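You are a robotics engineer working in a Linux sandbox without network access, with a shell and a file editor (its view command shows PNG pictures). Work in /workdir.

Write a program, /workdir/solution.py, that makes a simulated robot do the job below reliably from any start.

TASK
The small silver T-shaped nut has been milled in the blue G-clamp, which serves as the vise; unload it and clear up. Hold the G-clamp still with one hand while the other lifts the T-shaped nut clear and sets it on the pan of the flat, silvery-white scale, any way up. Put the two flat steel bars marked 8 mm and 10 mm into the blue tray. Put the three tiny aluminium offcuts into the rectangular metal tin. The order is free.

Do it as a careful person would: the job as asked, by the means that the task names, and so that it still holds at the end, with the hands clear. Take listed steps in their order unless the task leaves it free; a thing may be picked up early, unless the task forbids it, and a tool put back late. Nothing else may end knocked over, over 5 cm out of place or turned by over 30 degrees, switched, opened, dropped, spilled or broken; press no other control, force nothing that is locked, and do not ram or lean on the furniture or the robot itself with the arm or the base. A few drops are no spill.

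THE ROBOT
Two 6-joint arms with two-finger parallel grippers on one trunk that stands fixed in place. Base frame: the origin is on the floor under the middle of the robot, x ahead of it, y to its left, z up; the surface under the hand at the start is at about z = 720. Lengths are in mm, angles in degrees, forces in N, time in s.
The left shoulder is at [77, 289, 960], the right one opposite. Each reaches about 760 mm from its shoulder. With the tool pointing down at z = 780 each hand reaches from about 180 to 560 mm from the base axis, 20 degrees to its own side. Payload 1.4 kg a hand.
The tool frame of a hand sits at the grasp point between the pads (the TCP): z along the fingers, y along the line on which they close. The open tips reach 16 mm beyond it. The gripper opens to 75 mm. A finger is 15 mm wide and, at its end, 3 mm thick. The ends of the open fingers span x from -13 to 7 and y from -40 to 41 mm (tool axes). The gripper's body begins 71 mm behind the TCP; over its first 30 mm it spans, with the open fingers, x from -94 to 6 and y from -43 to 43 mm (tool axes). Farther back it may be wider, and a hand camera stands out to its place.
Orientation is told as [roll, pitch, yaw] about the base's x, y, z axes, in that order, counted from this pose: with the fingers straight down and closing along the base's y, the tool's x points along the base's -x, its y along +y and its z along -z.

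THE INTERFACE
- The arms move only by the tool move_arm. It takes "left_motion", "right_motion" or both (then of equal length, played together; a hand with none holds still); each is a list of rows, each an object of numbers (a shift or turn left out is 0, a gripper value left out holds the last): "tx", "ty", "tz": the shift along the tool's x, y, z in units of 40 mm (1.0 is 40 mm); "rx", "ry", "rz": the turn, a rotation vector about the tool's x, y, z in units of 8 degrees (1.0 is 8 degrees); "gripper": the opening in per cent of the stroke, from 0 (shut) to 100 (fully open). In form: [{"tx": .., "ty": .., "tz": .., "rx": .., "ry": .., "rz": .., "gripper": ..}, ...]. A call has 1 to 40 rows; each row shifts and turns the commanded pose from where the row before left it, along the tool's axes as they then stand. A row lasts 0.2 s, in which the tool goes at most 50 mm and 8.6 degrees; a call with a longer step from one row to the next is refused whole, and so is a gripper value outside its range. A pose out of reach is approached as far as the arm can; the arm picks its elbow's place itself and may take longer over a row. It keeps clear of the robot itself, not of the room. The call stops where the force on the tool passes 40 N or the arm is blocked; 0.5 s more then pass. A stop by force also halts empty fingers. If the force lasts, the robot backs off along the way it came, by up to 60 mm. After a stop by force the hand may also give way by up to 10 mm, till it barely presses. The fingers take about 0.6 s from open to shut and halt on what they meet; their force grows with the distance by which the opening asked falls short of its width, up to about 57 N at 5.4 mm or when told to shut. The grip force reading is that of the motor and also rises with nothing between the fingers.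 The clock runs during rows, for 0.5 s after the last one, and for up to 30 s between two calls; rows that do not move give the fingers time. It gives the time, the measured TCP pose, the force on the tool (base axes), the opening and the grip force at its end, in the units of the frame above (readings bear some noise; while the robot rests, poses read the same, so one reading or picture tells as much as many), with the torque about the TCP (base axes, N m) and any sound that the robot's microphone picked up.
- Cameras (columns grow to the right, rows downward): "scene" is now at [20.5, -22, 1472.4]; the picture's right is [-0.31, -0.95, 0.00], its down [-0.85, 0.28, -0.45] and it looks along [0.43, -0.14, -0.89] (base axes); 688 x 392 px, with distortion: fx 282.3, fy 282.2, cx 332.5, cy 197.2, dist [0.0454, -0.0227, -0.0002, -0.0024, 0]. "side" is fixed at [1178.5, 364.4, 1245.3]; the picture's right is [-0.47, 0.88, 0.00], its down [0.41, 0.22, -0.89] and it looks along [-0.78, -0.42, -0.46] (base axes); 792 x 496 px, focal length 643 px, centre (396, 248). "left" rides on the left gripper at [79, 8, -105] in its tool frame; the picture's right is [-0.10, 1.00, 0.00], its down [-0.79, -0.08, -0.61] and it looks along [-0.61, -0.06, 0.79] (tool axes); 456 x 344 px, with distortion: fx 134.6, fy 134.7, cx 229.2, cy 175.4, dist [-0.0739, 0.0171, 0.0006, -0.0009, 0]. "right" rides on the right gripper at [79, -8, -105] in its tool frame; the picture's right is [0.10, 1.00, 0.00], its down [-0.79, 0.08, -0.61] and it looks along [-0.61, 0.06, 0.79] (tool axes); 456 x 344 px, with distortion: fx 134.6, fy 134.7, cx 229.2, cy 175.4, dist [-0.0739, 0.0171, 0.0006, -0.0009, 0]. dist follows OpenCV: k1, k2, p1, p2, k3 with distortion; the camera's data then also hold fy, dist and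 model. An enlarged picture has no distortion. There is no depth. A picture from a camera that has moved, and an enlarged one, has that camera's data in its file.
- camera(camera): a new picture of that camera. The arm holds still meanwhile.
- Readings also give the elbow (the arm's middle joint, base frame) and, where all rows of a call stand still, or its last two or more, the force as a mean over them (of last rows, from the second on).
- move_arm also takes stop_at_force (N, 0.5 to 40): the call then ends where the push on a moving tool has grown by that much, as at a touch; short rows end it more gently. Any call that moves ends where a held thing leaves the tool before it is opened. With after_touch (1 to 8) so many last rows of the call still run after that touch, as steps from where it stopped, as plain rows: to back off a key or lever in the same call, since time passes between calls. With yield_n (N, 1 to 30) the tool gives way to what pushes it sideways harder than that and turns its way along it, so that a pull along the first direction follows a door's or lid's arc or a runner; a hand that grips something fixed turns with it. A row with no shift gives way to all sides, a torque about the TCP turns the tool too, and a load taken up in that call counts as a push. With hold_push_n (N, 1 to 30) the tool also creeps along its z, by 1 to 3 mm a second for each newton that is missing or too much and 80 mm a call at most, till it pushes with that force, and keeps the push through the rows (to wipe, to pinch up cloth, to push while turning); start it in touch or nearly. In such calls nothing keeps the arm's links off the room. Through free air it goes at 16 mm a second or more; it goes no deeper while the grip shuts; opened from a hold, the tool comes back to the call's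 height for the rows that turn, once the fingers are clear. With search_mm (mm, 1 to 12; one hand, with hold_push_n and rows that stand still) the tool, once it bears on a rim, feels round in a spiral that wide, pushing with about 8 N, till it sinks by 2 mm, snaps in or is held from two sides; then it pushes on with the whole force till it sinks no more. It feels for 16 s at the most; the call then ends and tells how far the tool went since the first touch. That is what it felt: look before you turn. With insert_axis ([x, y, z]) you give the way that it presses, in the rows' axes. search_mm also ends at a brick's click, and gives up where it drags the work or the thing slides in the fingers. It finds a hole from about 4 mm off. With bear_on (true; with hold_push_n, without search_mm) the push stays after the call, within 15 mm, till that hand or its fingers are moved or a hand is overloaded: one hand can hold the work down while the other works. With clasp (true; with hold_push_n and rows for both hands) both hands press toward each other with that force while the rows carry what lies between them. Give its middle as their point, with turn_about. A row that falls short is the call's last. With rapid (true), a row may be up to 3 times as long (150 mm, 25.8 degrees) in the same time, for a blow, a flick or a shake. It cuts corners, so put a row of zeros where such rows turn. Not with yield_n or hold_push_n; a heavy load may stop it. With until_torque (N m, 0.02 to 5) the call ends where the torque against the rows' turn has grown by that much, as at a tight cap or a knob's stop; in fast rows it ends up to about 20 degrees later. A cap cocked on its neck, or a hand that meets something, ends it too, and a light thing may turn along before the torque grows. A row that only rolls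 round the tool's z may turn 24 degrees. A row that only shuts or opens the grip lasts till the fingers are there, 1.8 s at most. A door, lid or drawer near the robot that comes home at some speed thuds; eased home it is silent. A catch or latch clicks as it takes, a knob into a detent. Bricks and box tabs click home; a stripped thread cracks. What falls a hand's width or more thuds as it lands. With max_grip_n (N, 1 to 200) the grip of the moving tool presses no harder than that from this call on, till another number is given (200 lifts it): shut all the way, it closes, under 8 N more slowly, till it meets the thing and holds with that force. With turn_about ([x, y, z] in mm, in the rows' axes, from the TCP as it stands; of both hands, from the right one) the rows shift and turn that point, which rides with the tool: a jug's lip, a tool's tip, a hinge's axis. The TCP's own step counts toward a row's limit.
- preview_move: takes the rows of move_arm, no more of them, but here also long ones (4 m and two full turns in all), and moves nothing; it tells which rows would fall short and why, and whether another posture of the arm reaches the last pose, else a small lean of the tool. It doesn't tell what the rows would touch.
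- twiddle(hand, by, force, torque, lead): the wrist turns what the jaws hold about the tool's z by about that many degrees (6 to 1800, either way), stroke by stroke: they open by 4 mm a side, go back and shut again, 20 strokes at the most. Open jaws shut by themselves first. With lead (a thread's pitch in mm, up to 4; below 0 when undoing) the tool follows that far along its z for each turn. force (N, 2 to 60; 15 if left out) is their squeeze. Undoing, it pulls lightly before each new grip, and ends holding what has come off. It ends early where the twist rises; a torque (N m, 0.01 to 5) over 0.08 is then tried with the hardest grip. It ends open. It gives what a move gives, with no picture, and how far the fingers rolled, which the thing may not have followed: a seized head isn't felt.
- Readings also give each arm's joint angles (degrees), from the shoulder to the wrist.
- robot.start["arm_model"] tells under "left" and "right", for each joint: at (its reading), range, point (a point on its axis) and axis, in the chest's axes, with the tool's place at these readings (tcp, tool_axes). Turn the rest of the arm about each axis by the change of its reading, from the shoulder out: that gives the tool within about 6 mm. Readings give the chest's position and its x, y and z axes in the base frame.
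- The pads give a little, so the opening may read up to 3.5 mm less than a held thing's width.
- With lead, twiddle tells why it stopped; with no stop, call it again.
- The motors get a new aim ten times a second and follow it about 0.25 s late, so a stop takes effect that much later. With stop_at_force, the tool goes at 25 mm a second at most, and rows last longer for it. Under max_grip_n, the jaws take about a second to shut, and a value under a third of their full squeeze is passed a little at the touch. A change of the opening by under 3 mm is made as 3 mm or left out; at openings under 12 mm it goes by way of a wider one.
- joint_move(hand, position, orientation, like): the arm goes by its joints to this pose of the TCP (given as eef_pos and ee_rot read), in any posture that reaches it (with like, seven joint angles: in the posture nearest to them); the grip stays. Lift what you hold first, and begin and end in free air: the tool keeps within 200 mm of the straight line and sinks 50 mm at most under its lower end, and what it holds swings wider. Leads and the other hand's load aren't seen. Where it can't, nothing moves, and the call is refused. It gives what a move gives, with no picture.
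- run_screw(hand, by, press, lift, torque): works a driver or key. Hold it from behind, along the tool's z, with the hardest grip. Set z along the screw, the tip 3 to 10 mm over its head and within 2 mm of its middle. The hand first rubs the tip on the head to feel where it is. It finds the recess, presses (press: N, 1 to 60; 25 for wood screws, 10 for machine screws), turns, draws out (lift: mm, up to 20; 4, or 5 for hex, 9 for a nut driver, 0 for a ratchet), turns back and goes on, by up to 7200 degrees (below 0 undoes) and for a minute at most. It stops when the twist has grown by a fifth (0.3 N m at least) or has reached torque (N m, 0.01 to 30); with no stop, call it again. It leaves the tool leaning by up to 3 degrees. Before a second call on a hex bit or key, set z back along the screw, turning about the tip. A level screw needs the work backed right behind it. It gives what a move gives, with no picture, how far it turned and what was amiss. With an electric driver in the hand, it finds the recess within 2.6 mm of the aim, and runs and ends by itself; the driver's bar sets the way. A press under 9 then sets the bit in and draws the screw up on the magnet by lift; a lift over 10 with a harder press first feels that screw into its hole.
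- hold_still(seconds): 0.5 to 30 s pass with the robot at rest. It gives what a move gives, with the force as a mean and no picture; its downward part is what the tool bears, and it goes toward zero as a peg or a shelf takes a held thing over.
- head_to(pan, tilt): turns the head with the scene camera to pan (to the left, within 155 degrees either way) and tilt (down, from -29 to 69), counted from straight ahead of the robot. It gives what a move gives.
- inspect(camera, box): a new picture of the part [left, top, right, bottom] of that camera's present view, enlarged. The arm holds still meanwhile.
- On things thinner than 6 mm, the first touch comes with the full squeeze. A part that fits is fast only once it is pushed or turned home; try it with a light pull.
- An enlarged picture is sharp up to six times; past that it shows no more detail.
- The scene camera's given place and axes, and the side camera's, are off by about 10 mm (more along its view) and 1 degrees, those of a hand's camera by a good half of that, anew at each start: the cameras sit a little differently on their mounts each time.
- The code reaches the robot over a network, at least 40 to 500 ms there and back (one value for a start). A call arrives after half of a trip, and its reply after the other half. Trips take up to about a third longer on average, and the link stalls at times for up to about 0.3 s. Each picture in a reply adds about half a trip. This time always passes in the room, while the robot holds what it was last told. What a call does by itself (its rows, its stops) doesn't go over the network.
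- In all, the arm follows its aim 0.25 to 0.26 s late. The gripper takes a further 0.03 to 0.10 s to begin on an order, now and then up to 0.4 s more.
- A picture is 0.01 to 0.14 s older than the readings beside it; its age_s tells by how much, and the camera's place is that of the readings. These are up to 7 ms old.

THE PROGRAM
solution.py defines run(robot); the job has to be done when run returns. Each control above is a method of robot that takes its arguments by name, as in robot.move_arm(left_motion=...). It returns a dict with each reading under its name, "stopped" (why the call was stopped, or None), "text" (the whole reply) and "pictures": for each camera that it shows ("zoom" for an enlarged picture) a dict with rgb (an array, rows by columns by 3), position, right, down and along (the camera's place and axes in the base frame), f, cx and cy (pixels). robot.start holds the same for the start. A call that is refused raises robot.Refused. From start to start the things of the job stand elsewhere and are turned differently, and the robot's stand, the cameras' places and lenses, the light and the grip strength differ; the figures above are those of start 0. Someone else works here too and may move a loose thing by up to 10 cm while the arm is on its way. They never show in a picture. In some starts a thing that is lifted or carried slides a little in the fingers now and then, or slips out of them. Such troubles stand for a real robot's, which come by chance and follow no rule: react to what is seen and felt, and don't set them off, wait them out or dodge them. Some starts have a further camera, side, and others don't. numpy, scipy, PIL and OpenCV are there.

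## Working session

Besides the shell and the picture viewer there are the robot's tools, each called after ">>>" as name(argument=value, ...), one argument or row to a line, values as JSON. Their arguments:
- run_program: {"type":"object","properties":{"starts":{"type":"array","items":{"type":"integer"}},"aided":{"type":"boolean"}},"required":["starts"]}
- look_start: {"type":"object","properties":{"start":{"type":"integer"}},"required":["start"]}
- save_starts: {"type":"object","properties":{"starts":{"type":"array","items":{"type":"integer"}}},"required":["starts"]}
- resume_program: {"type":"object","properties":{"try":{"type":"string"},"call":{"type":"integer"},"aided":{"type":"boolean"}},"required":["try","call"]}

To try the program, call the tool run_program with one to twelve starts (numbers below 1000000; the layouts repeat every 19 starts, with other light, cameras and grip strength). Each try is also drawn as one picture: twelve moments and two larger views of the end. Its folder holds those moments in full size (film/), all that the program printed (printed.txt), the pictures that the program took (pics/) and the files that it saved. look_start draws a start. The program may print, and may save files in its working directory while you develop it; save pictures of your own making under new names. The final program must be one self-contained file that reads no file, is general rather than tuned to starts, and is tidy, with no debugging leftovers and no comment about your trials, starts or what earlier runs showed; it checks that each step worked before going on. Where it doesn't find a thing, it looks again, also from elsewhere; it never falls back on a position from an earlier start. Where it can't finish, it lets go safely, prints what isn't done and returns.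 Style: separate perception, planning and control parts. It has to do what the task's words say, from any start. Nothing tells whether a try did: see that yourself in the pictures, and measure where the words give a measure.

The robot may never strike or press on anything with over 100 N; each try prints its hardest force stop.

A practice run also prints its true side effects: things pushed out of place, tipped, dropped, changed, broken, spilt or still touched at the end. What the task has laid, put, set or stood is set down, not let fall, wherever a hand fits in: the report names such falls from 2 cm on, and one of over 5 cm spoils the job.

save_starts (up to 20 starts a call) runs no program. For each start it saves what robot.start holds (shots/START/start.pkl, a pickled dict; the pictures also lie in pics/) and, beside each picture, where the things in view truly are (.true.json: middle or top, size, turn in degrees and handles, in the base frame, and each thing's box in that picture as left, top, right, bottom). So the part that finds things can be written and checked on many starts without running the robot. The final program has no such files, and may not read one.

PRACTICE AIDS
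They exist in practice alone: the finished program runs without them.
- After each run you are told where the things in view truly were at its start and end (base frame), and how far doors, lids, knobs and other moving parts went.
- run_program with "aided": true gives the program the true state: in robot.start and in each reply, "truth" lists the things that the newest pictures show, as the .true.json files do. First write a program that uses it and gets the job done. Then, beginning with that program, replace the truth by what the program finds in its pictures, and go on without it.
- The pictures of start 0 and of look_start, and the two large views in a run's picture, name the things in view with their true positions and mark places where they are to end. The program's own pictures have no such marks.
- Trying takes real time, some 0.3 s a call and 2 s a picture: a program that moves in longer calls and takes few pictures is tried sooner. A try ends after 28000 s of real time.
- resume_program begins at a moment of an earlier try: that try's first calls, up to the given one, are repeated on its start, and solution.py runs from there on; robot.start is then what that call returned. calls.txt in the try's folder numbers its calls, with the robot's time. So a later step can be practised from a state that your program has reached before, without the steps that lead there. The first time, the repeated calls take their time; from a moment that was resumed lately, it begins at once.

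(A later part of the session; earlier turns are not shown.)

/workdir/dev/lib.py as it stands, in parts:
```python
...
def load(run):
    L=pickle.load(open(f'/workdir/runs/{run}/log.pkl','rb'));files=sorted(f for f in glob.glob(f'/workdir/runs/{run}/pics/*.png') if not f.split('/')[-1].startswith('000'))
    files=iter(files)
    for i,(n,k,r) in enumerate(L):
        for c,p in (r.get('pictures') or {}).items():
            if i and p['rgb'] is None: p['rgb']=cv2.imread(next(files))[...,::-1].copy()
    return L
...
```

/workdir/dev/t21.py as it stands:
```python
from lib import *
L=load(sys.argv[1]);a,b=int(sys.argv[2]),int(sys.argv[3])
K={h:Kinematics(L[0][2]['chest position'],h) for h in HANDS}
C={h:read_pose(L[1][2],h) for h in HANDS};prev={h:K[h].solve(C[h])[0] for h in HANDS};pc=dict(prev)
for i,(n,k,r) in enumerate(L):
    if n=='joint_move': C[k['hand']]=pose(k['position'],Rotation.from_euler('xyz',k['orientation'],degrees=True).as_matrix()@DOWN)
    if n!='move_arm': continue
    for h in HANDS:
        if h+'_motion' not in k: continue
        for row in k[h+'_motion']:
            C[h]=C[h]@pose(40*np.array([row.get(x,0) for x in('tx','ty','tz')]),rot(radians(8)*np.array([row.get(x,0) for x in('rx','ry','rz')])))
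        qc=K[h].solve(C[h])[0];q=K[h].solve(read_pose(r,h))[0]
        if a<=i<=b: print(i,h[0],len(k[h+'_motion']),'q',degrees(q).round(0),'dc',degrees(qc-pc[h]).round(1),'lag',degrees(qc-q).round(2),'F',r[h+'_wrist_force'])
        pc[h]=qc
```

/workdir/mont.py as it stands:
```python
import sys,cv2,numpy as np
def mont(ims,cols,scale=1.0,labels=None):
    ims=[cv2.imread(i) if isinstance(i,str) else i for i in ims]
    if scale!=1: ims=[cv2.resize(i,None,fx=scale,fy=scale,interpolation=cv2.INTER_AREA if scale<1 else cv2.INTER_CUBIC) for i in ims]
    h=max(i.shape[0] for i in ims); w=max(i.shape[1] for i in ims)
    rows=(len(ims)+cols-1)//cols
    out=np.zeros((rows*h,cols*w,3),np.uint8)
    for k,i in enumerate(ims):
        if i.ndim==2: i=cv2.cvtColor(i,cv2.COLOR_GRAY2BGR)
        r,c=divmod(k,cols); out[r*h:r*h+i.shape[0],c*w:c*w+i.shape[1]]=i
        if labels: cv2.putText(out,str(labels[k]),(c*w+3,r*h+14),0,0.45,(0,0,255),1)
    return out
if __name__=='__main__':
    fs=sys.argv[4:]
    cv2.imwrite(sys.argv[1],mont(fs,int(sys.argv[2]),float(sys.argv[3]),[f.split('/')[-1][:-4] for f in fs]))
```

>>> run_program(
  starts=[1,2,3,4,5,6,7,8],
  aided=true,
)

```text
start 1: the program ran to its end; ended at 333 s after 203 calls; force stops 0; side effects: none; picture: runs/015_start1/film.png
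truly, at the start (base frame, mm): g clamp middle [550.0, -65.0, 733.0], turned 0.0 degrees; t-slot nut middle [602.0, -78.0, 729.0], turned -90.0 degrees; parts scale pan top [510.0, -397.0, 738.0], turned 0.0 degrees; steel parallel middle [410.0, 45.0, 725.0], turned 1.0 degrees; hardware tray middle [460.0, -230.0, 735.0], turned 0.0 degrees; steel parallel middle [595.0, -156.0, 724.0], turned -168.0 degrees; aluminium offcut middle [718.0, 234.0, 726.0], turned -62.0 degrees; offcut tin middle [502.0, 278.0, 745.0], turned 140.0 degrees; aluminium offcut middle [521.0, 151.0, 726.0], turned -156.0 degrees; aluminium offcut middle [559.0, 14.0, 726.0], turned -161.0 degrees; parts scale middle [510.0, -415.0, 729.0], turned 0.0 degrees; spanner middle [710.0, -165.0, 725.0], turned -78.0 degrees; parts scale tare button middle [565.0, -501.0, 739.0], slid to -0.0 (shut 0.0, open 2.0)
truly, at the end (base frame, mm): g clamp middle [551.0, -66.0, 733.0], turned 1.0 degrees; t-slot nut middle [512.0, -396.0, 747.0], turned -102.0 degrees; parts scale pan top [510.0, -397.0, 738.0], turned 0.0 degrees; steel parallel middle [420.0, -231.0, 729.0], turned 92.0 degrees; hardware tray middle [460.0, -230.0, 735.0], turned 0.0 degrees; steel parallel middle [490.0, -228.0, 728.0], turned -179.0 degrees; aluminium offcut middle [538.0, 255.0, 730.0], turned -124.0 degrees; offcut tin middle [502.0, 277.0, 745.0], turned 140.0 degrees; aluminium offcut middle [467.0, 307.0, 730.0], turned -127.0 degrees; aluminium offcut middle [504.0, 278.0, 730.0], turned -125.0 degrees
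truly, parts that move: parts scale tare button slides from 0 (shut) to 2 (open) mm: -0 at the start, -0 to -0 on the way, -0 at the end
placed offcut 0.91
placed offcut 0.57
placed offcut 0.02
placed bar 0.72
placed bar 0.85
placed nut 0.8

start 2: the program ran to its end; ended at 327 s after 204 calls; force stops 0; side effects: none; picture: runs/015_start2/film.png
truly, at the start (base frame, mm): g clamp middle [500.0, -148.0, 733.0], turned 0.0 degrees; t-slot nut middle [552.0, -161.0, 729.0], turned -90.0 degrees; parts scale pan top [460.0, -480.0, 738.0], turned 0.0 degrees; steel parallel middle [430.0, -47.0, 725.0], turned -30.0 degrees; hardware tray middle [410.0, -313.0, 735.0], turned 0.0 degrees; steel parallel middle [558.0, -319.0, 724.0], turned 130.0 degrees; aluminium offcut middle [693.0, 31.0, 726.0], turned 94.0 degrees; offcut tin middle [437.0, 270.0, 745.0], turned -36.0 degrees; aluminium offcut middle [540.0, 62.0, 726.0], turned -20.0 degrees; aluminium offcut middle [346.0, 9.0, 726.0], turned -171.0 degrees; parts scale middle [460.0, -498.0, 729.0], turned 0.0 degrees; spanner middle [660.0, -248.0, 725.0], turned -78.0 degrees
truly, at the end (base frame, mm): g clamp middle [500.0, -153.0, 733.0], turned -3.0 degrees; t-slot nut middle [461.0, -482.0, 747.0], turned -117.0 degrees; parts scale pan top [460.0, -480.0, 738.0], turned 0.0 degrees; steel parallel middle [439.0, -312.0, 729.0], turned -1.0 degrees; hardware tray middle [410.0, -313.0, 735.0], turned 0.0 degrees; steel parallel middle [370.0, -316.0, 728.0], turned 89.0 degrees; aluminium offcut middle [444.0, 280.0, 730.0], turned 160.0 degrees; offcut tin middle [437.0, 270.0, 745.0], turned -37.0 degrees; aluminium offcut middle [469.0, 249.0, 730.0], turned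 -36.0 degrees; aluminium offcut middle [405.0, 294.0, 730.0], turned 148.0 degrees
truly, parts that move: parts scale tare button slides from 0 (shut) to 2 (open) mm: -0 at the start, -0 to -0 on the way, -0 at the end
placed offcut 0.77
placed offcut 0.82
placed offcut 0.98
placed bar 0.76
placed bar 0.66
placed nut 0.8

start 3: the program ran to its end; ended at 394 s after 236 calls; force stops 0; side effects: none; picture: runs/015_start3/film.png
truly, at the start (base frame, mm): g clamp middle [550.0, -108.0, 733.0], turned 0.0 degrees; t-slot nut middle [602.0, -121.0, 729.0], turned -90.0 degrees; parts scale pan top [510.0, -440.0, 738.0], turned 0.0 degrees; steel parallel middle [506.0, -11.0, 725.0], turned 92.0 degrees; hardware tray middle [454.0, -266.0, 735.0], turned -174.0 degrees; steel parallel middle [592.0, -303.0, 724.0], turned 0.0 degrees; aluminium offcut middle [703.0, 170.0, 726.0], turned 34.0 degrees; offcut tin middle [426.0, 172.0, 745.0], turned 142.0 degrees; aluminium offcut middle [603.0, 56.0, 726.0], turned -61.0 degrees; aluminium offcut middle [606.0, 99.0, 726.0], turned -174.0 degrees; parts scale middle [510.0, -458.0, 729.0], turned 0.0 degrees
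truly, at the end (base frame, mm): g clamp middle [566.0, -114.0, 733.0], turned 13.0 degrees; t-slot nut middle [512.0, -440.0, 747.0], turned -110.0 degrees; parts scale pan top [510.0, -440.0, 738.0], turned 0.0 degrees; steel parallel middle [413.0, -270.0, 729.0], turned 100.0 degrees; hardware tray middle [454.0, -266.0, 735.0], turned -174.0 degrees; steel parallel middle [485.0, -262.0, 728.0], turned 7.0 degrees; aluminium offcut middle [427.0, 172.0, 730.0], turned 54.0 degrees; offcut tin middle [426.0, 172.0, 745.0], turned 142.0 degrees; aluminium offcut middle [458.0, 146.0, 730.0], turned -38.0 degrees; aluminium offcut middle [391.0, 198.0, 730.0], turned 143.0 degrees
truly, parts that move: parts scale tare button slides from 0 (shut) to 2 (open) mm: -0 at the start, -0 to -0 on the way, -0 at the end
placed offcut 0.6
placed offcut 0.92
placed offcut 0.81
placed bar 0.65
placed bar 0.83
Trouble: the left hand missed the clamp
placed nut 0.77

start 4: the program ran to its end; ended at 334 s after 205 calls; force stops 0; side effects: none; picture: runs/015_start4/film.png
truly, at the start (base frame, mm): g clamp middle [550.0, -145.0, 733.0], turned 0.0 degrees; t-slot nut middle [602.0, -158.0, 729.0], turned -90.0 degrees; parts scale pan top [510.0, -477.0, 738.0], turned 0.0 degrees; steel parallel middle [414.0, -16.0, 725.0], turned 33.0 degrees; hardware tray middle [460.0, -310.0, 735.0], turned 0.0 degrees; steel parallel middle [610.0, -266.0, 724.0], turned 68.0 degrees; aluminium offcut middle [660.0, 161.0, 726.0], turned 14.0 degrees; offcut tin middle [546.0, 306.0, 745.0], turned 126.0 degrees; aluminium offcut middle [545.0, -46.0, 726.0], turned 178.0 degrees; aluminium offcut middle [590.0, 87.0, 726.0], turned -127.0 degrees
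truly, at the end (base frame, mm): g clamp middle [557.0, -152.0, 733.0], turned 2.0 degrees; t-slot nut middle [508.0, -477.0, 747.0], turned -115.0 degrees; parts scale pan top [510.0, -477.0, 738.0], turned 0.0 degrees; steel parallel middle [420.0, -311.0, 729.0], turned 91.0 degrees; hardware tray middle [460.0, -310.0, 735.0], turned 0.0 degrees; steel parallel middle [488.0, -314.0, 728.0], turned 3.0 degrees; aluminium offcut middle [547.0, 309.0, 730.0], turned 24.0 degrees; offcut tin middle [547.0, 309.0, 745.0], turned 126.0 degrees; aluminium offcut middle [571.0, 277.0, 730.0], turned 140.0 degrees; aluminium offcut middle [522.0, 339.0, 730.0], turned -137.0 degrees
truly, parts that move: parts scale tare button slides from 0 (shut) to 2 (open) mm: -0 at the start, -0 to -0 on the way, -0 at the end
placed offcut 0.8
placed offcut 0.75
placed offcut 0.76
placed bar 0.94
placed bar 0.9
placed nut 0.78

start 5: the program ran to its end; ended at 420 s after 251 calls; force stops 0; side effects: none; picture: runs/015_start5/film.png
truly, at the start (base frame, mm): g clamp middle [500.0, -123.0, 733.0], turned 0.0 degrees; t-slot nut middle [552.0, -136.0, 729.0], turned -90.0 degrees; parts scale pan top [460.0, -455.0, 738.0], turned 0.0 degrees; steel parallel middle [342.0, -20.0, 725.0], turned -1.0 degrees; hardware tray middle [410.0, -288.0, 735.0], turned 0.0 degrees; steel parallel middle [543.0, -260.0, 724.0], turned 151.0 degrees; aluminium offcut middle [663.0, 133.0, 726.0], turned 162.0 degrees; offcut tin middle [375.0, 227.0, 745.0], turned -15.0 degrees; aluminium offcut middle [513.0, 99.0, 726.0], turned 12.0 degrees; aluminium offcut middle [372.0, 77.0, 726.0], turned -77.0 degrees; parts scale middle [460.0, -473.0, 729.0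], turned 0.0 degrees; spanner middle [660.0, -223.0, 725.0], turned -78.0 degrees
truly, at the end (base frame, mm): g clamp middle [498.0, -128.0, 733.0], turned -5.0 degrees; t-slot nut middle [466.0, -455.0, 747.0], turned -115.0 degrees; parts scale pan top [460.0, -455.0, 738.0], turned 0.0 degrees; steel parallel middle [379.0, -288.0, 729.0], turned 2.0 degrees; hardware tray middle [410.0, -288.0, 735.0], turned 0.0 degrees; steel parallel middle [450.0, -283.0, 728.0], turned -92.0 degrees; aluminium offcut middle [375.0, 226.0, 730.0], turned 161.0 degrees; offcut tin middle [375.0, 227.0, 745.0], turned -15.0 degrees; aluminium offcut middle [411.0, 217.0, 730.0], turned -15.0 degrees; aluminium offcut middle [336.0, 238.0, 730.0], turned -16.0 degrees
truly, parts that move: parts scale tare button slides from 0 (shut) to 2 (open) mm: -0 at the start, -0 to -0 on the way, -0 at the end
placed offcut 0.76
placed offcut 0.73
placed offcut 0.81
placed bar 0.93
placed bar 0.72
Trouble: the right hand missed the nut
placed nut 0.66

start 6: the program ran to its end; ended at 363 s after 210 calls; force stops 0; side effects: none; picture: runs/015_start6/film.png
truly, at the start (base frame, mm): g clamp middle [550.0, -240.0, 733.0], turned 0.0 degrees; t-slot nut middle [602.0, -253.0, 729.0], turned -90.0 degrees; parts scale pan top [510.0, -572.0, 738.0], turned 0.0 degrees; steel parallel middle [377.0, -211.0, 725.0], turned -58.0 degrees; hardware tray middle [430.0, -392.0, 735.0], turned 13.0 degrees; steel parallel middle [609.0, -418.0, 724.0], turned 13.0 degrees; aluminium offcut middle [725.0, 91.0, 726.0], turned -153.0 degrees; offcut tin middle [415.0, 126.0, 745.0], turned -141.0 degrees; aluminium offcut middle [558.0, 20.0, 726.0],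 turned -69.0 degrees; aluminium offcut middle [453.0, -25.0, 726.0], turned -172.0 degrees
truly, at the end (base frame, mm): g clamp middle [549.0, -244.0, 733.0], turned -1.0 degrees; t-slot nut middle [510.0, -570.0, 747.0], turned -126.0 degrees; parts scale pan top [510.0, -572.0, 738.0], turned 0.0 degrees; steel parallel middle [392.0, -401.0, 729.0], turned -79.0 degrees; hardware tray middle [430.0, -392.0, 735.0], turned 13.0 degrees; steel parallel middle [460.0, -387.0, 728.0], turned 13.0 degrees; aluminium offcut middle [388.0, 90.0, 730.0], turned 116.0 degrees; offcut tin middle [415.0, 126.0, 745.0], turned -141.0 degrees; aluminium offcut middle [416.0, 126.0, 730.0], turned -46.0 degrees; aluminium offcut middle [447.0, 150.0, 730.0], turned -145.0 degrees
truly, parts that move: parts scale tare button slides from 0 (shut) to 2 (open) mm: -0 at the start, -0 to -0 on the way, -0 at the end
placed offcut 0.93
placed offcut -0.19
placed offcut 0.83
placed bar 0.71
placed bar 0.87
placed nut 0.84

start 7: the program ran to its end; ended at 410 s after 204 calls; force stops 0; side effects: none; picture: runs/015_start7/film.png
truly, at the start (base frame, mm): g clamp middle [500.0, -101.0, 733.0], turned 0.0 degrees; t-slot nut middle [552.0, -114.0, 729.0], turned -90.0 degrees; parts scale pan top [460.0, -433.0, 738.0], turned 0.0 degrees; steel parallel middle [363.0, 14.0, 725.0], turned -124.0 degrees; hardware tray middle [385.0, -235.0, 735.0], turned -12.0 degrees; steel parallel middle [544.0, -285.0, 724.0], turned -65.0 degrees; aluminium offcut middle [658.0, 323.0, 726.0], turned -179.0 degrees; offcut tin middle [524.0, 288.0, 745.0], turned 130.0 degrees; aluminium offcut middle [568.0, -1.0, 726.0], turned 83.0 degrees; aluminium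 offcut middle [489.0, 120.0, 726.0], turned 168.0 degrees; parts scale middle [460.0, -451.0, 729.0], turned 0.0 degrees; spanner middle [660.0, -201.0, 725.0], turned -78.0 degrees
truly, at the end (base frame, mm): g clamp middle [500.0, -104.0, 733.0], turned 0.0 degrees; t-slot nut middle [460.0, -432.0, 747.0], turned -111.0 degrees; parts scale pan top [460.0, -433.0, 738.0], turned 0.0 degrees; steel parallel middle [418.0, -241.0, 729.0], turned -136.0 degrees; hardware tray middle [385.0, -235.0, 735.0], turned -12.0 degrees; steel parallel middle [352.0, -228.0, 728.0], turned 72.0 degrees; aluminium offcut middle [549.0, 261.0, 730.0], turned 139.0 degrees; offcut tin middle [526.0, 290.0, 745.0], turned 130.0 degrees; aluminium offcut middle [524.0, 293.0, 730.0], turned 103.0 degrees; aluminium offcut middle [501.0, 321.0, 730.0], turned -138.0 degrees
truly, parts that move: parts scale tare button slides from 0 (shut) to 2 (open) mm: -0 at the start, -0 to -0 on the way, -0 at the end
placed offcut 0.9
placed offcut 0.82
placed offcut 0.84
placed bar 0.83
placed bar 0.83
placed nut 0.73

start 8: the program ran to its end; ended at 330 s after 202 calls; force stops 0; side effects: none; picture: runs/015_start8/film.png
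truly, at the start (base frame, mm): g clamp middle [500.0, -86.0, 733.0], turned 0.0 degrees; t-slot nut middle [552.0, -99.0, 729.0], turned -90.0 degrees; parts scale pan top [460.0, -418.0, 738.0], turned 0.0 degrees; steel parallel middle [358.0, 25.0, 725.0], turned 23.0 degrees; hardware tray middle [408.0, -222.0, 735.0], turned 8.0 degrees; steel parallel middle [546.0, -281.0, 724.0], turned -177.0 degrees; aluminium offcut middle [645.0, 293.0, 726.0], turned -108.0 degrees; offcut tin middle [450.0, 191.0, 745.0], turned -17.0 degrees; aluminium offcut middle [380.0, 91.0, 726.0], turned 39.0 degrees; aluminium offcut middle [505.0, 37.0, 726.0], turned -141.0 degrees; parts scale middle [460.0, -436.0, 729.0], turned 0.0 degrees; spanner middle [660.0, -186.0, 725.0], turned -78.0 degrees; parts scale tare button middle [515.0, -522.0, 739.0], slid to -0.0 (shut 0.0, open 2.0)
truly, at the end (base frame, mm): g clamp middle [506.0, -92.0, 733.0], turned 2.0 degrees; t-slot nut middle [458.0, -418.0, 747.0], turned -111.0 degrees; parts scale pan top [460.0, -418.0, 738.0], turned 0.0 degrees; steel parallel middle [446.0, -220.0, 729.0], turned 97.0 degrees; hardware tray middle [408.0, -222.0, 735.0], turned 8.0 degrees; steel parallel middle [374.0, -224.0, 728.0], turned -171.0 degrees; aluminium offcut middle [410.0, 202.0, 730.0], turned -105.0 degrees; offcut tin middle [450.0, 191.0, 745.0], turned -17.0 degrees; aluminium offcut middle [489.0, 181.0, 730.0], turned 74.0 degrees; aluminium offcut middle [451.0, 192.0, 730.0], turned 162.0 degrees
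truly, parts that move: parts scale tare button slides from 0 (shut) to 2 (open) mm: -0 at the start, -0 to -0 on the way, -0 at the end
placed offcut 0.85
placed offcut 0.81
placed offcut 0.77
placed bar 0.86
placed bar 0.76
placed nut 0.86
```

```bash
cd /workdir; tail -4 /tmp/mem.txt; sort -k3 -n /tmp/mem.txt | grep Mem | tail -1; pkill -f 'sleep 30'; for s in 1 2 3 4 5 6 7 8; do tail -1 runs/015_start$s/dbg.txt; grep 'TAKE clamp\|TAKE nut' runs/015_start$s/dbg.txt; done; for s in 3 4; do sed -n '/TAKE clamp/,/grip left/p' runs/015_start$s/dbg.txt | cut -c1-150 | head -14; done;  sed -n '/TAKE nut/,/grip right/p' runs/015_start5/dbg.txt | cut -c1-190 | head -12
```

```text
6
08:57:08
Mem:            3984         329        3423          13         458        3655
3
Mem:            3984        1655        2096          13         458        2329
[203 331s] END cpu 64 real 543 mem 523
[149 258s] TAKE clamp left c12.4 l47 r24 s-33 m11 o45 w21
[161 278s] TAKE nut right c9.3 l22 r6 s1 m0 o45 w21
[204 325s] END cpu 58 real 494 mem 563
[150 253s] TAKE clamp left c8.1 l34 r-25 s9 m51 o43 w21
[162 273s] TAKE nut right c5.7 l3 r7 s0 m0 o45 w21
[236 391s] END cpu 77 real 638 mem 559
[151 267s] TAKE clamp left c14.9 l17 r-26 s35 m39 o40 w21
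[182 300s] TAKE clamp left c17.8 l48 r22 s-9 m49 o42 w21
[194 337s] TAKE nut right c15.6 l22 r8 s15 m18 o43 w22
[205 332s] END cpu 60 real 544 mem 563
[150 259s] TAKE clamp left c11.4 l9 r-26 s37 m13 o43 w21
[162 279s] TAKE nut right c9.0 l19 r8 s-1 m11 o46 w21
[251 416s] END cpu 74 real 678 mem 554
[152 263s] TAKE clamp left c8.8 l46 r-19 s-3 m58 o40 w21
[164 284s] TAKE nut right c6.5 l11 r9 s0 m30 o42 w21
[197 325s] TAKE clamp left c13.3 l49 r26 s-10 m41 o40 w21
[209 364s] TAKE nut right c21.1 l29 r8 s7 m61 o38 w21
[210 360s] END cpu 59 real 587 mem 561
[156 285s] TAKE clamp left c11.7 l49 r-25 s-5 m12 o43 w21
[168 307s] TAKE nut right c4.0 l13 r6 s-1 m12 o46 w21
[204 401s] END cpu 57 real 640 mem 550
[150 315s] TAKE clamp left c7.0 l45 r-18 s0 m60 o39 w21
[162 339s] TAKE nut right c6.8 l10 r9 s0 m22 o46 w22
[202 327s] END cpu 58 real 542 mem 563
[150 257s] TAKE clamp left c13.7 l6 r-24 s39 m37 o43 w21
[161 276s] TAKE nut right c8.6 l12 r8 s-4 m21 o42 w21
[151 267s] TAKE clamp left c14.9 l17 r-26 s35 m39 o40 w21
[153 276s]  travel left to [518.2 -65.8 815.9] err [-1.1 -1.  -0.5] open 39.9
[155 276s] observe left tray 0.94/18(-6.1 2.3 0°) clamp 0.85/403(-5.9 1.9 0°) tin 1.00/30(-8.4 1.4 0°) nut 0.78/148(-6.7 2.8 -0°)
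[156 279s]   step left to [518.2 -65.7 786.9] err [-0.4 -0.9  0.7] ang 0.3 open 39.9
[157 279s] observe left clamp 0.82/189(-5.9 1.9 0°) nut 0.83/69(-6.7 2.8 -0°)
[158 281s]   step left to [518.2 -65.7 759.9] err [-0.1 -0.5  0.8] ang 0.2 open 39.9
[159 282s]   step left to [518.2 -65.5 750.6] err [-0.2  0.6 -0.8] ang 0.3 open 39.9
[160 283s]   step left to [518.3 -65.8 744. ] err [-1.3 -0.2  3.6] ang 0.3 open 40.1
[161 284s]   step left to [518.8 -65.7 742.8] err [-0.5  1.2  4.8] ang 0.5 open 40.1
[162 286s]   step left to [518.7 -66.2 741.6] err [-1.7  0.1  5.8] ang 0.4 open 40.1
[163 287s] grip left 0 -> 0.0
[182 300s] TAKE clamp left c17.8 l48 r22 s-9 m49 o42 w21
[184 326s]  travel left to [514.4 -91.3 813.9] err [-1.7 -0.4 -1.7] open 42.9
[186 326s] observe left scale 0.76/108(-5.0 3.8 0°) tray 0.90/185(-6.2 2.0 0°) clamp 0.77/374(-6.7 2.3 0°) nut 0.72/205(-6.5 2.5 -0°) bar 0.77/63(-2.4
[150 259s] TAKE clamp left c11.4 l9 r-26 s37 m13 o43 w21
[152 269s]  travel left to [ 532.6 -104.6  815.5] err [ 2.2 -1.9  0.5] open 44.0
[154 269s] observe left tray 0.96/28(6.1 0.0 0°) clamp 0.86/415(7.7 -0.3 -0°) nut 0.80/146(6.7 0.5 -1°)
[155 271s]   step left to [ 532.7 -104.4  786.5] err [-2.7  1.5 -4.8] ang 0.8 open 44.0
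[156 271s] observe left clamp 0.85/185(7.6 -0.3 -0°) nut 0.82/67(6.6 0.4 -1°)
[157 273s]   step left to [ 532.6 -104.5  759.5] err [-1.4 -0.1 -1.2] ang 0.2 open 44.0
[158 275s]   step left to [ 533.2 -104.4  751. ] err [-0.1  2.4 -2.2] ang 0.4 open 44.0
[159 276s]   step left to [ 533.  -105.4  744.7] err [-0.4 -0.1  3. ] ang 0.1 open 44.0
[160 277s]   step left to [ 533.  -105.   743.5] err [ 0.1 -0.   3.9] ang 0.2 open 44.0
[161 278s]   step left to [ 532.8 -104.7  742.3] err [0.4 0.1 5.1] ang 0.3 open 44.0
[162 279s] grip left 0 -> 20.6
[164 284s] TAKE nut right c6.5 l11 r9 s0 m30 o42 w21
[165 291s]  travel right to [ 544.9 -142.7  813.7] err [-0.4  2.5 -1.2] open 42.9
[167 291s] observe right tray 0.95/19(-6.0 -3.9 -0°) clamp 0.60/259(-4.0 -3.6 4°) nut 0.85/206(-4.3 -4.6 -1°)
[168 294s]   step right to [ 545.2 -142.7  784.7] err [ 0.  -0.9 -0.9] ang 0.4 open 42.9
[169 294s] observe right clamp 0.68/126(-4.0 -3.7 4°) nut 0.91/110(-4.3 -4.7 -1°)
[170 296s]   step right to [ 545.2 -142.8  757.7] err [ 0.7 -1.6  0.3] ang 0.3 open 42.9
[171 297s]   step right to [ 544.9 -142.1  748.6] err [-0.7 -0.2  0.1] ang 0.2 open 42.9
[172 298s]   step right to [ 545.3 -142.3  741.6] err [-0.6 -1.2  6.8] ang 0.4 open 42.9
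[173 300s]   step right to [ 545.5 -142.   740.4] err [-1.2 -0.2  8. ] ang 0.4 open 42.9
[174 301s]   step right to [ 545.9 -142.2  739.2] err [-1.3 -1.2  8.8] ang 0.4 open 42.9
[175 302s] grip right 0 -> 12.4
[209 364s] TAKE nut right c21.1 l29 r8 s7 m61 o38 w21
```

```bash
cd /workdir && cat > dev/t24.py <<'E'
from lib import *
for run in sys.argv[1:]:
    L=pickle.load(open(f'runs/{run}/log.pkl','rb'));last={};out=[]
    for i,(n,k,r) in enumerate(L):
        for t in r.get('truth') or []:
            if t['name'] in('g clamp','t-slot nut'):
                v=(t['centre'],t['yaw'])
                if last.get(t['name'])!=v: out.append('%d %s %s %s'%(i,t['name'][0],[int(x) for x in v[0]],v[1]));last[t['name']]=v
    print(run,' | '.join(out))
E
python3 dev/t24.py 015_start{1,2,3,4,5,6,7,8}; python3 dev/t21.py 015_start4 155 163 | cut -c1-170;  python3 mont.py v/a.png 1 0.75 runs/015_start4/ob_156.jpg runs/015_start4/ob_165.jpg; ls runs/015_start4/ob_1[56]*
```

```text
015_start1 0 g [550, -65, 733] 0.0 | 0 t [602, -78, 729] -90.0 | 161 g [550, -65, 734] 1.0 | 162 g [551, -65, 734] 1.0 | 168 g [551, -66, 734] 1.0 | 170 t [602, -78, 729] -89.0 | 171 t [598, -78, 794] -89.0 | 172 t [510, -393, 817] -103.0 | 174 t [512, -395, 791] -103.0 | 175 t [509, -394, 765] -103.0 | 176 t [506, -394, 753] -103.0 | 177 t [512, -395, 750] -103.0 | 178 t [512, -396, 747] -102.0 | 184 g [551, -66, 733] 1.0
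015_start2 0 g [500, -148, 733] 0.0 | 0 t [552, -161, 729] -90.0 | 162 g [500, -153, 733] -3.0 | 171 t [552, -162, 729] -92.0 | 172 t [549, -162, 793] -92.0 | 173 t [461, -478, 816] -117.0 | 175 t [459, -482, 791] -117.0 | 176 t [460, -482, 766] -117.0 | 177 t [461, -483, 755] -117.0 | 178 t [461, -483, 750] -117.0 | 179 t [461, -482, 747] -117.0
015_start3 0 g [550, -108, 733] 0.0 | 0 t [602, -121, 729] -90.0 | 163 g [561, -117, 734] 5.0 | 164 g [562, -119, 733] 5.0 | 194 g [566, -114, 734] 12.0 | 194 t [606, -118, 729] -86.0 | 195 g [566, -114, 733] 12.0 | 203 t [608, -118, 729] -75.0 | 204 t [606, -118, 794] -75.0 | 205 t [514, -437, 817] -109.0 | 207 t [510, -438, 790] -110.0 | 208 g [566, -114, 733] 13.0 | 208 t [511, -439, 764] -110.0 | 209 t [511, -440, 755] -110.0 | 210 t [512, -440, 748] -110.0 | 211 t [512, -440, 747] -110.0
015_start4 0 g [550, -145, 733] 0.0 | 0 t [602, -158, 729] -90.0 | 162 g [556, -151, 734] 2.0 | 171 t [601, -162, 729] -93.0 | 172 g [556, -152, 734] 2.0 | 172 t [598, -163, 795] -93.0 | 173 t [507, -476, 819] -115.0 | 175 t [508, -477, 795] -115.0 | 176 t [508, -477, 766] -115.0 | 177 g [557, -152, 734] 2.0 | 177 t [508, -477, 756] -115.0 | 178 t [508, -477, 750] -115.0 | 179 t [508, -477, 747] -115.0 | 185 g [557, -152, 733] 2.0
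015_start5 0 g [500, -123, 733] 0.0 | 0 t [552, -136, 729] -90.0 | 164 g [496, -127, 734] -7.0 | 170 g [497, -127, 734] -7.0 | 175 t [554, -134, 731] -90.0 | 176 t [553, -135, 729] -90.0 | 177 g [497, -127, 733] -7.0 | 209 g [497, -127, 733] -6.0 | 210 g [498, -128, 733] -5.0 | 218 t [554, -134, 729] -83.0 | 219 t [551, -135, 792] -83.0 | 220 t [462, -454, 818] -115.0 | 222 t [460, -453, 790] -114.0 | 223 t [460, -454, 763] -115.0 | 224 t [461, -454, 753] -115.0 | 225 t [466, -456, 750] -114.0 | 226 t [466, -455, 747] -115.0
015_start6 0 g [550, -240, 733] 0.0 | 0 t [602, -253, 729] -90.0 | 168 g [549, -243, 734] -1.0 | 177 t [603, -251, 729] -92.0 | 178 t [601, -252, 796] -92.0 | 179 t [506, -570, 812] -126.0 | 181 t [508, -571, 790] -126.0 | 182 t [510, -571, 765] -126.0 | 183 t [512, -571, 754] -126.0 | 184 t [510, -570, 748] -126.0 | 185 t [510, -570, 747] -126.0 | 191 g [549, -244, 733] -1.0
015_start7 0 g [500, -101, 733] 0.0 | 0 t [552, -114, 729] -90.0 | 162 g [500, -103, 733] 0.0 | 171 t [552, -114, 729] -89.0 | 172 t [551, -114, 794] -89.0 | 173 t [459, -428, 816] -111.0 | 175 t [458, -430, 792] -111.0 | 176 t [458, -431, 767] -111.0 | 177 t [461, -433, 756] -111.0 | 178 t [460, -432, 751] -111.0 | 179 t [460, -432, 747] -111.0 | 184 g [500, -104, 733] 0.0
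015_start8 0 g [500, -86, 733] 0.0 | 0 t [552, -99, 729] -90.0 | 161 g [505, -91, 733] 2.0 | 162 g [506, -91, 733] 2.0 | 170 t [550, -100, 730] -96.0 | 171 g [506, -91, 734] 2.0 | 171 t [547, -101, 793] -96.0 | 172 t [456, -417, 819] -111.0 | 174 t [457, -418, 792] -111.0 | 175 t [457, -418, 766] -111.0 | 176 t [458, -418, 757] -111.0 | 177 t [458, -418, 749] -111.0 | 178 t [458, -418, 747] -111.0 | 182 g [506, -92, 734] 2.0 | 184 g [506, -92, 733] 2.0
155 l 5 q [-39.  65.  53.  30.   3. -78.] dc [-0.4  1.8  4.2 -5.3  0.  -0.3] lag [-0.14  0.47  0.32 -0.77  0.13 -0.21] F [-4.9, 5.6, 0.3]
157 l 5 q [-39.  67.  55.  26.   3. -78.] dc [-0.1  2.3  1.8 -4.2  0.3 -0.1] lag [-0.13  0.77  0.32 -0.45  0.27 -0.26] F [-0.5, 0.2, 2.2]
158 l 3 q [-39.  68.  55.  25.   3. -78.] dc [ 0.4  1.  -0.7 -1.  -0.   0. ] lag [ 0.    0.69 -0.35 -0.53  0.1  -0.2 ] F [-4.9, 4.4, 1.8]
159 l 3 q [-39.  69.  55.  25.   3. -78.] dc [-0.4  0.8 -0.4 -0.6 -0.2 -0.1] lag [-0.15  1.13 -0.34 -0.93 -0.16 -0.17] F [-6.3, 6.2, 2.8]
160 l 3 q [-39.  69.  55.  24.   3. -78.] dc [ 0.3  0.1  1.1 -0.2 -0.2  0.5] lag [ 0.06  1.27  0.38 -0.69 -0.1   0.  ] F [2.5, -1.4, 4.3]
161 l 3 q [-39.  69.  55.  24.   3. -77.] dc [-0.1  0.   0.2 -0.2  0.4 -0.4] lag [-0.11  1.45  0.24 -0.64  0.35 -0.46] F [1.3, -0.5, 4.0]
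162 l 1 q [-39.  69.  56.  22.   3. -78.] dc [0. 0. 0. 0. 0. 0.] lag [-0.05  1.32 -0.07  0.97  0.47 -0.31] F [-4.8, 4.1, 3.4]
163 r 35 q [13. 63. 47. 47.  2. 17.] dc [103.6  59.3 -47.6 -33.8   2.3  17. ] lag [ 0.1   0.69 -0.08 -0.09 -0.05  0.04] F [-8.4, -2.2, 0.9]
runs/015_start4/ob_154.jpg
runs/015_start4/ob_156.jpg
runs/015_start4/ob_165.jpg
runs/015_start4/ob_167.jpg
```

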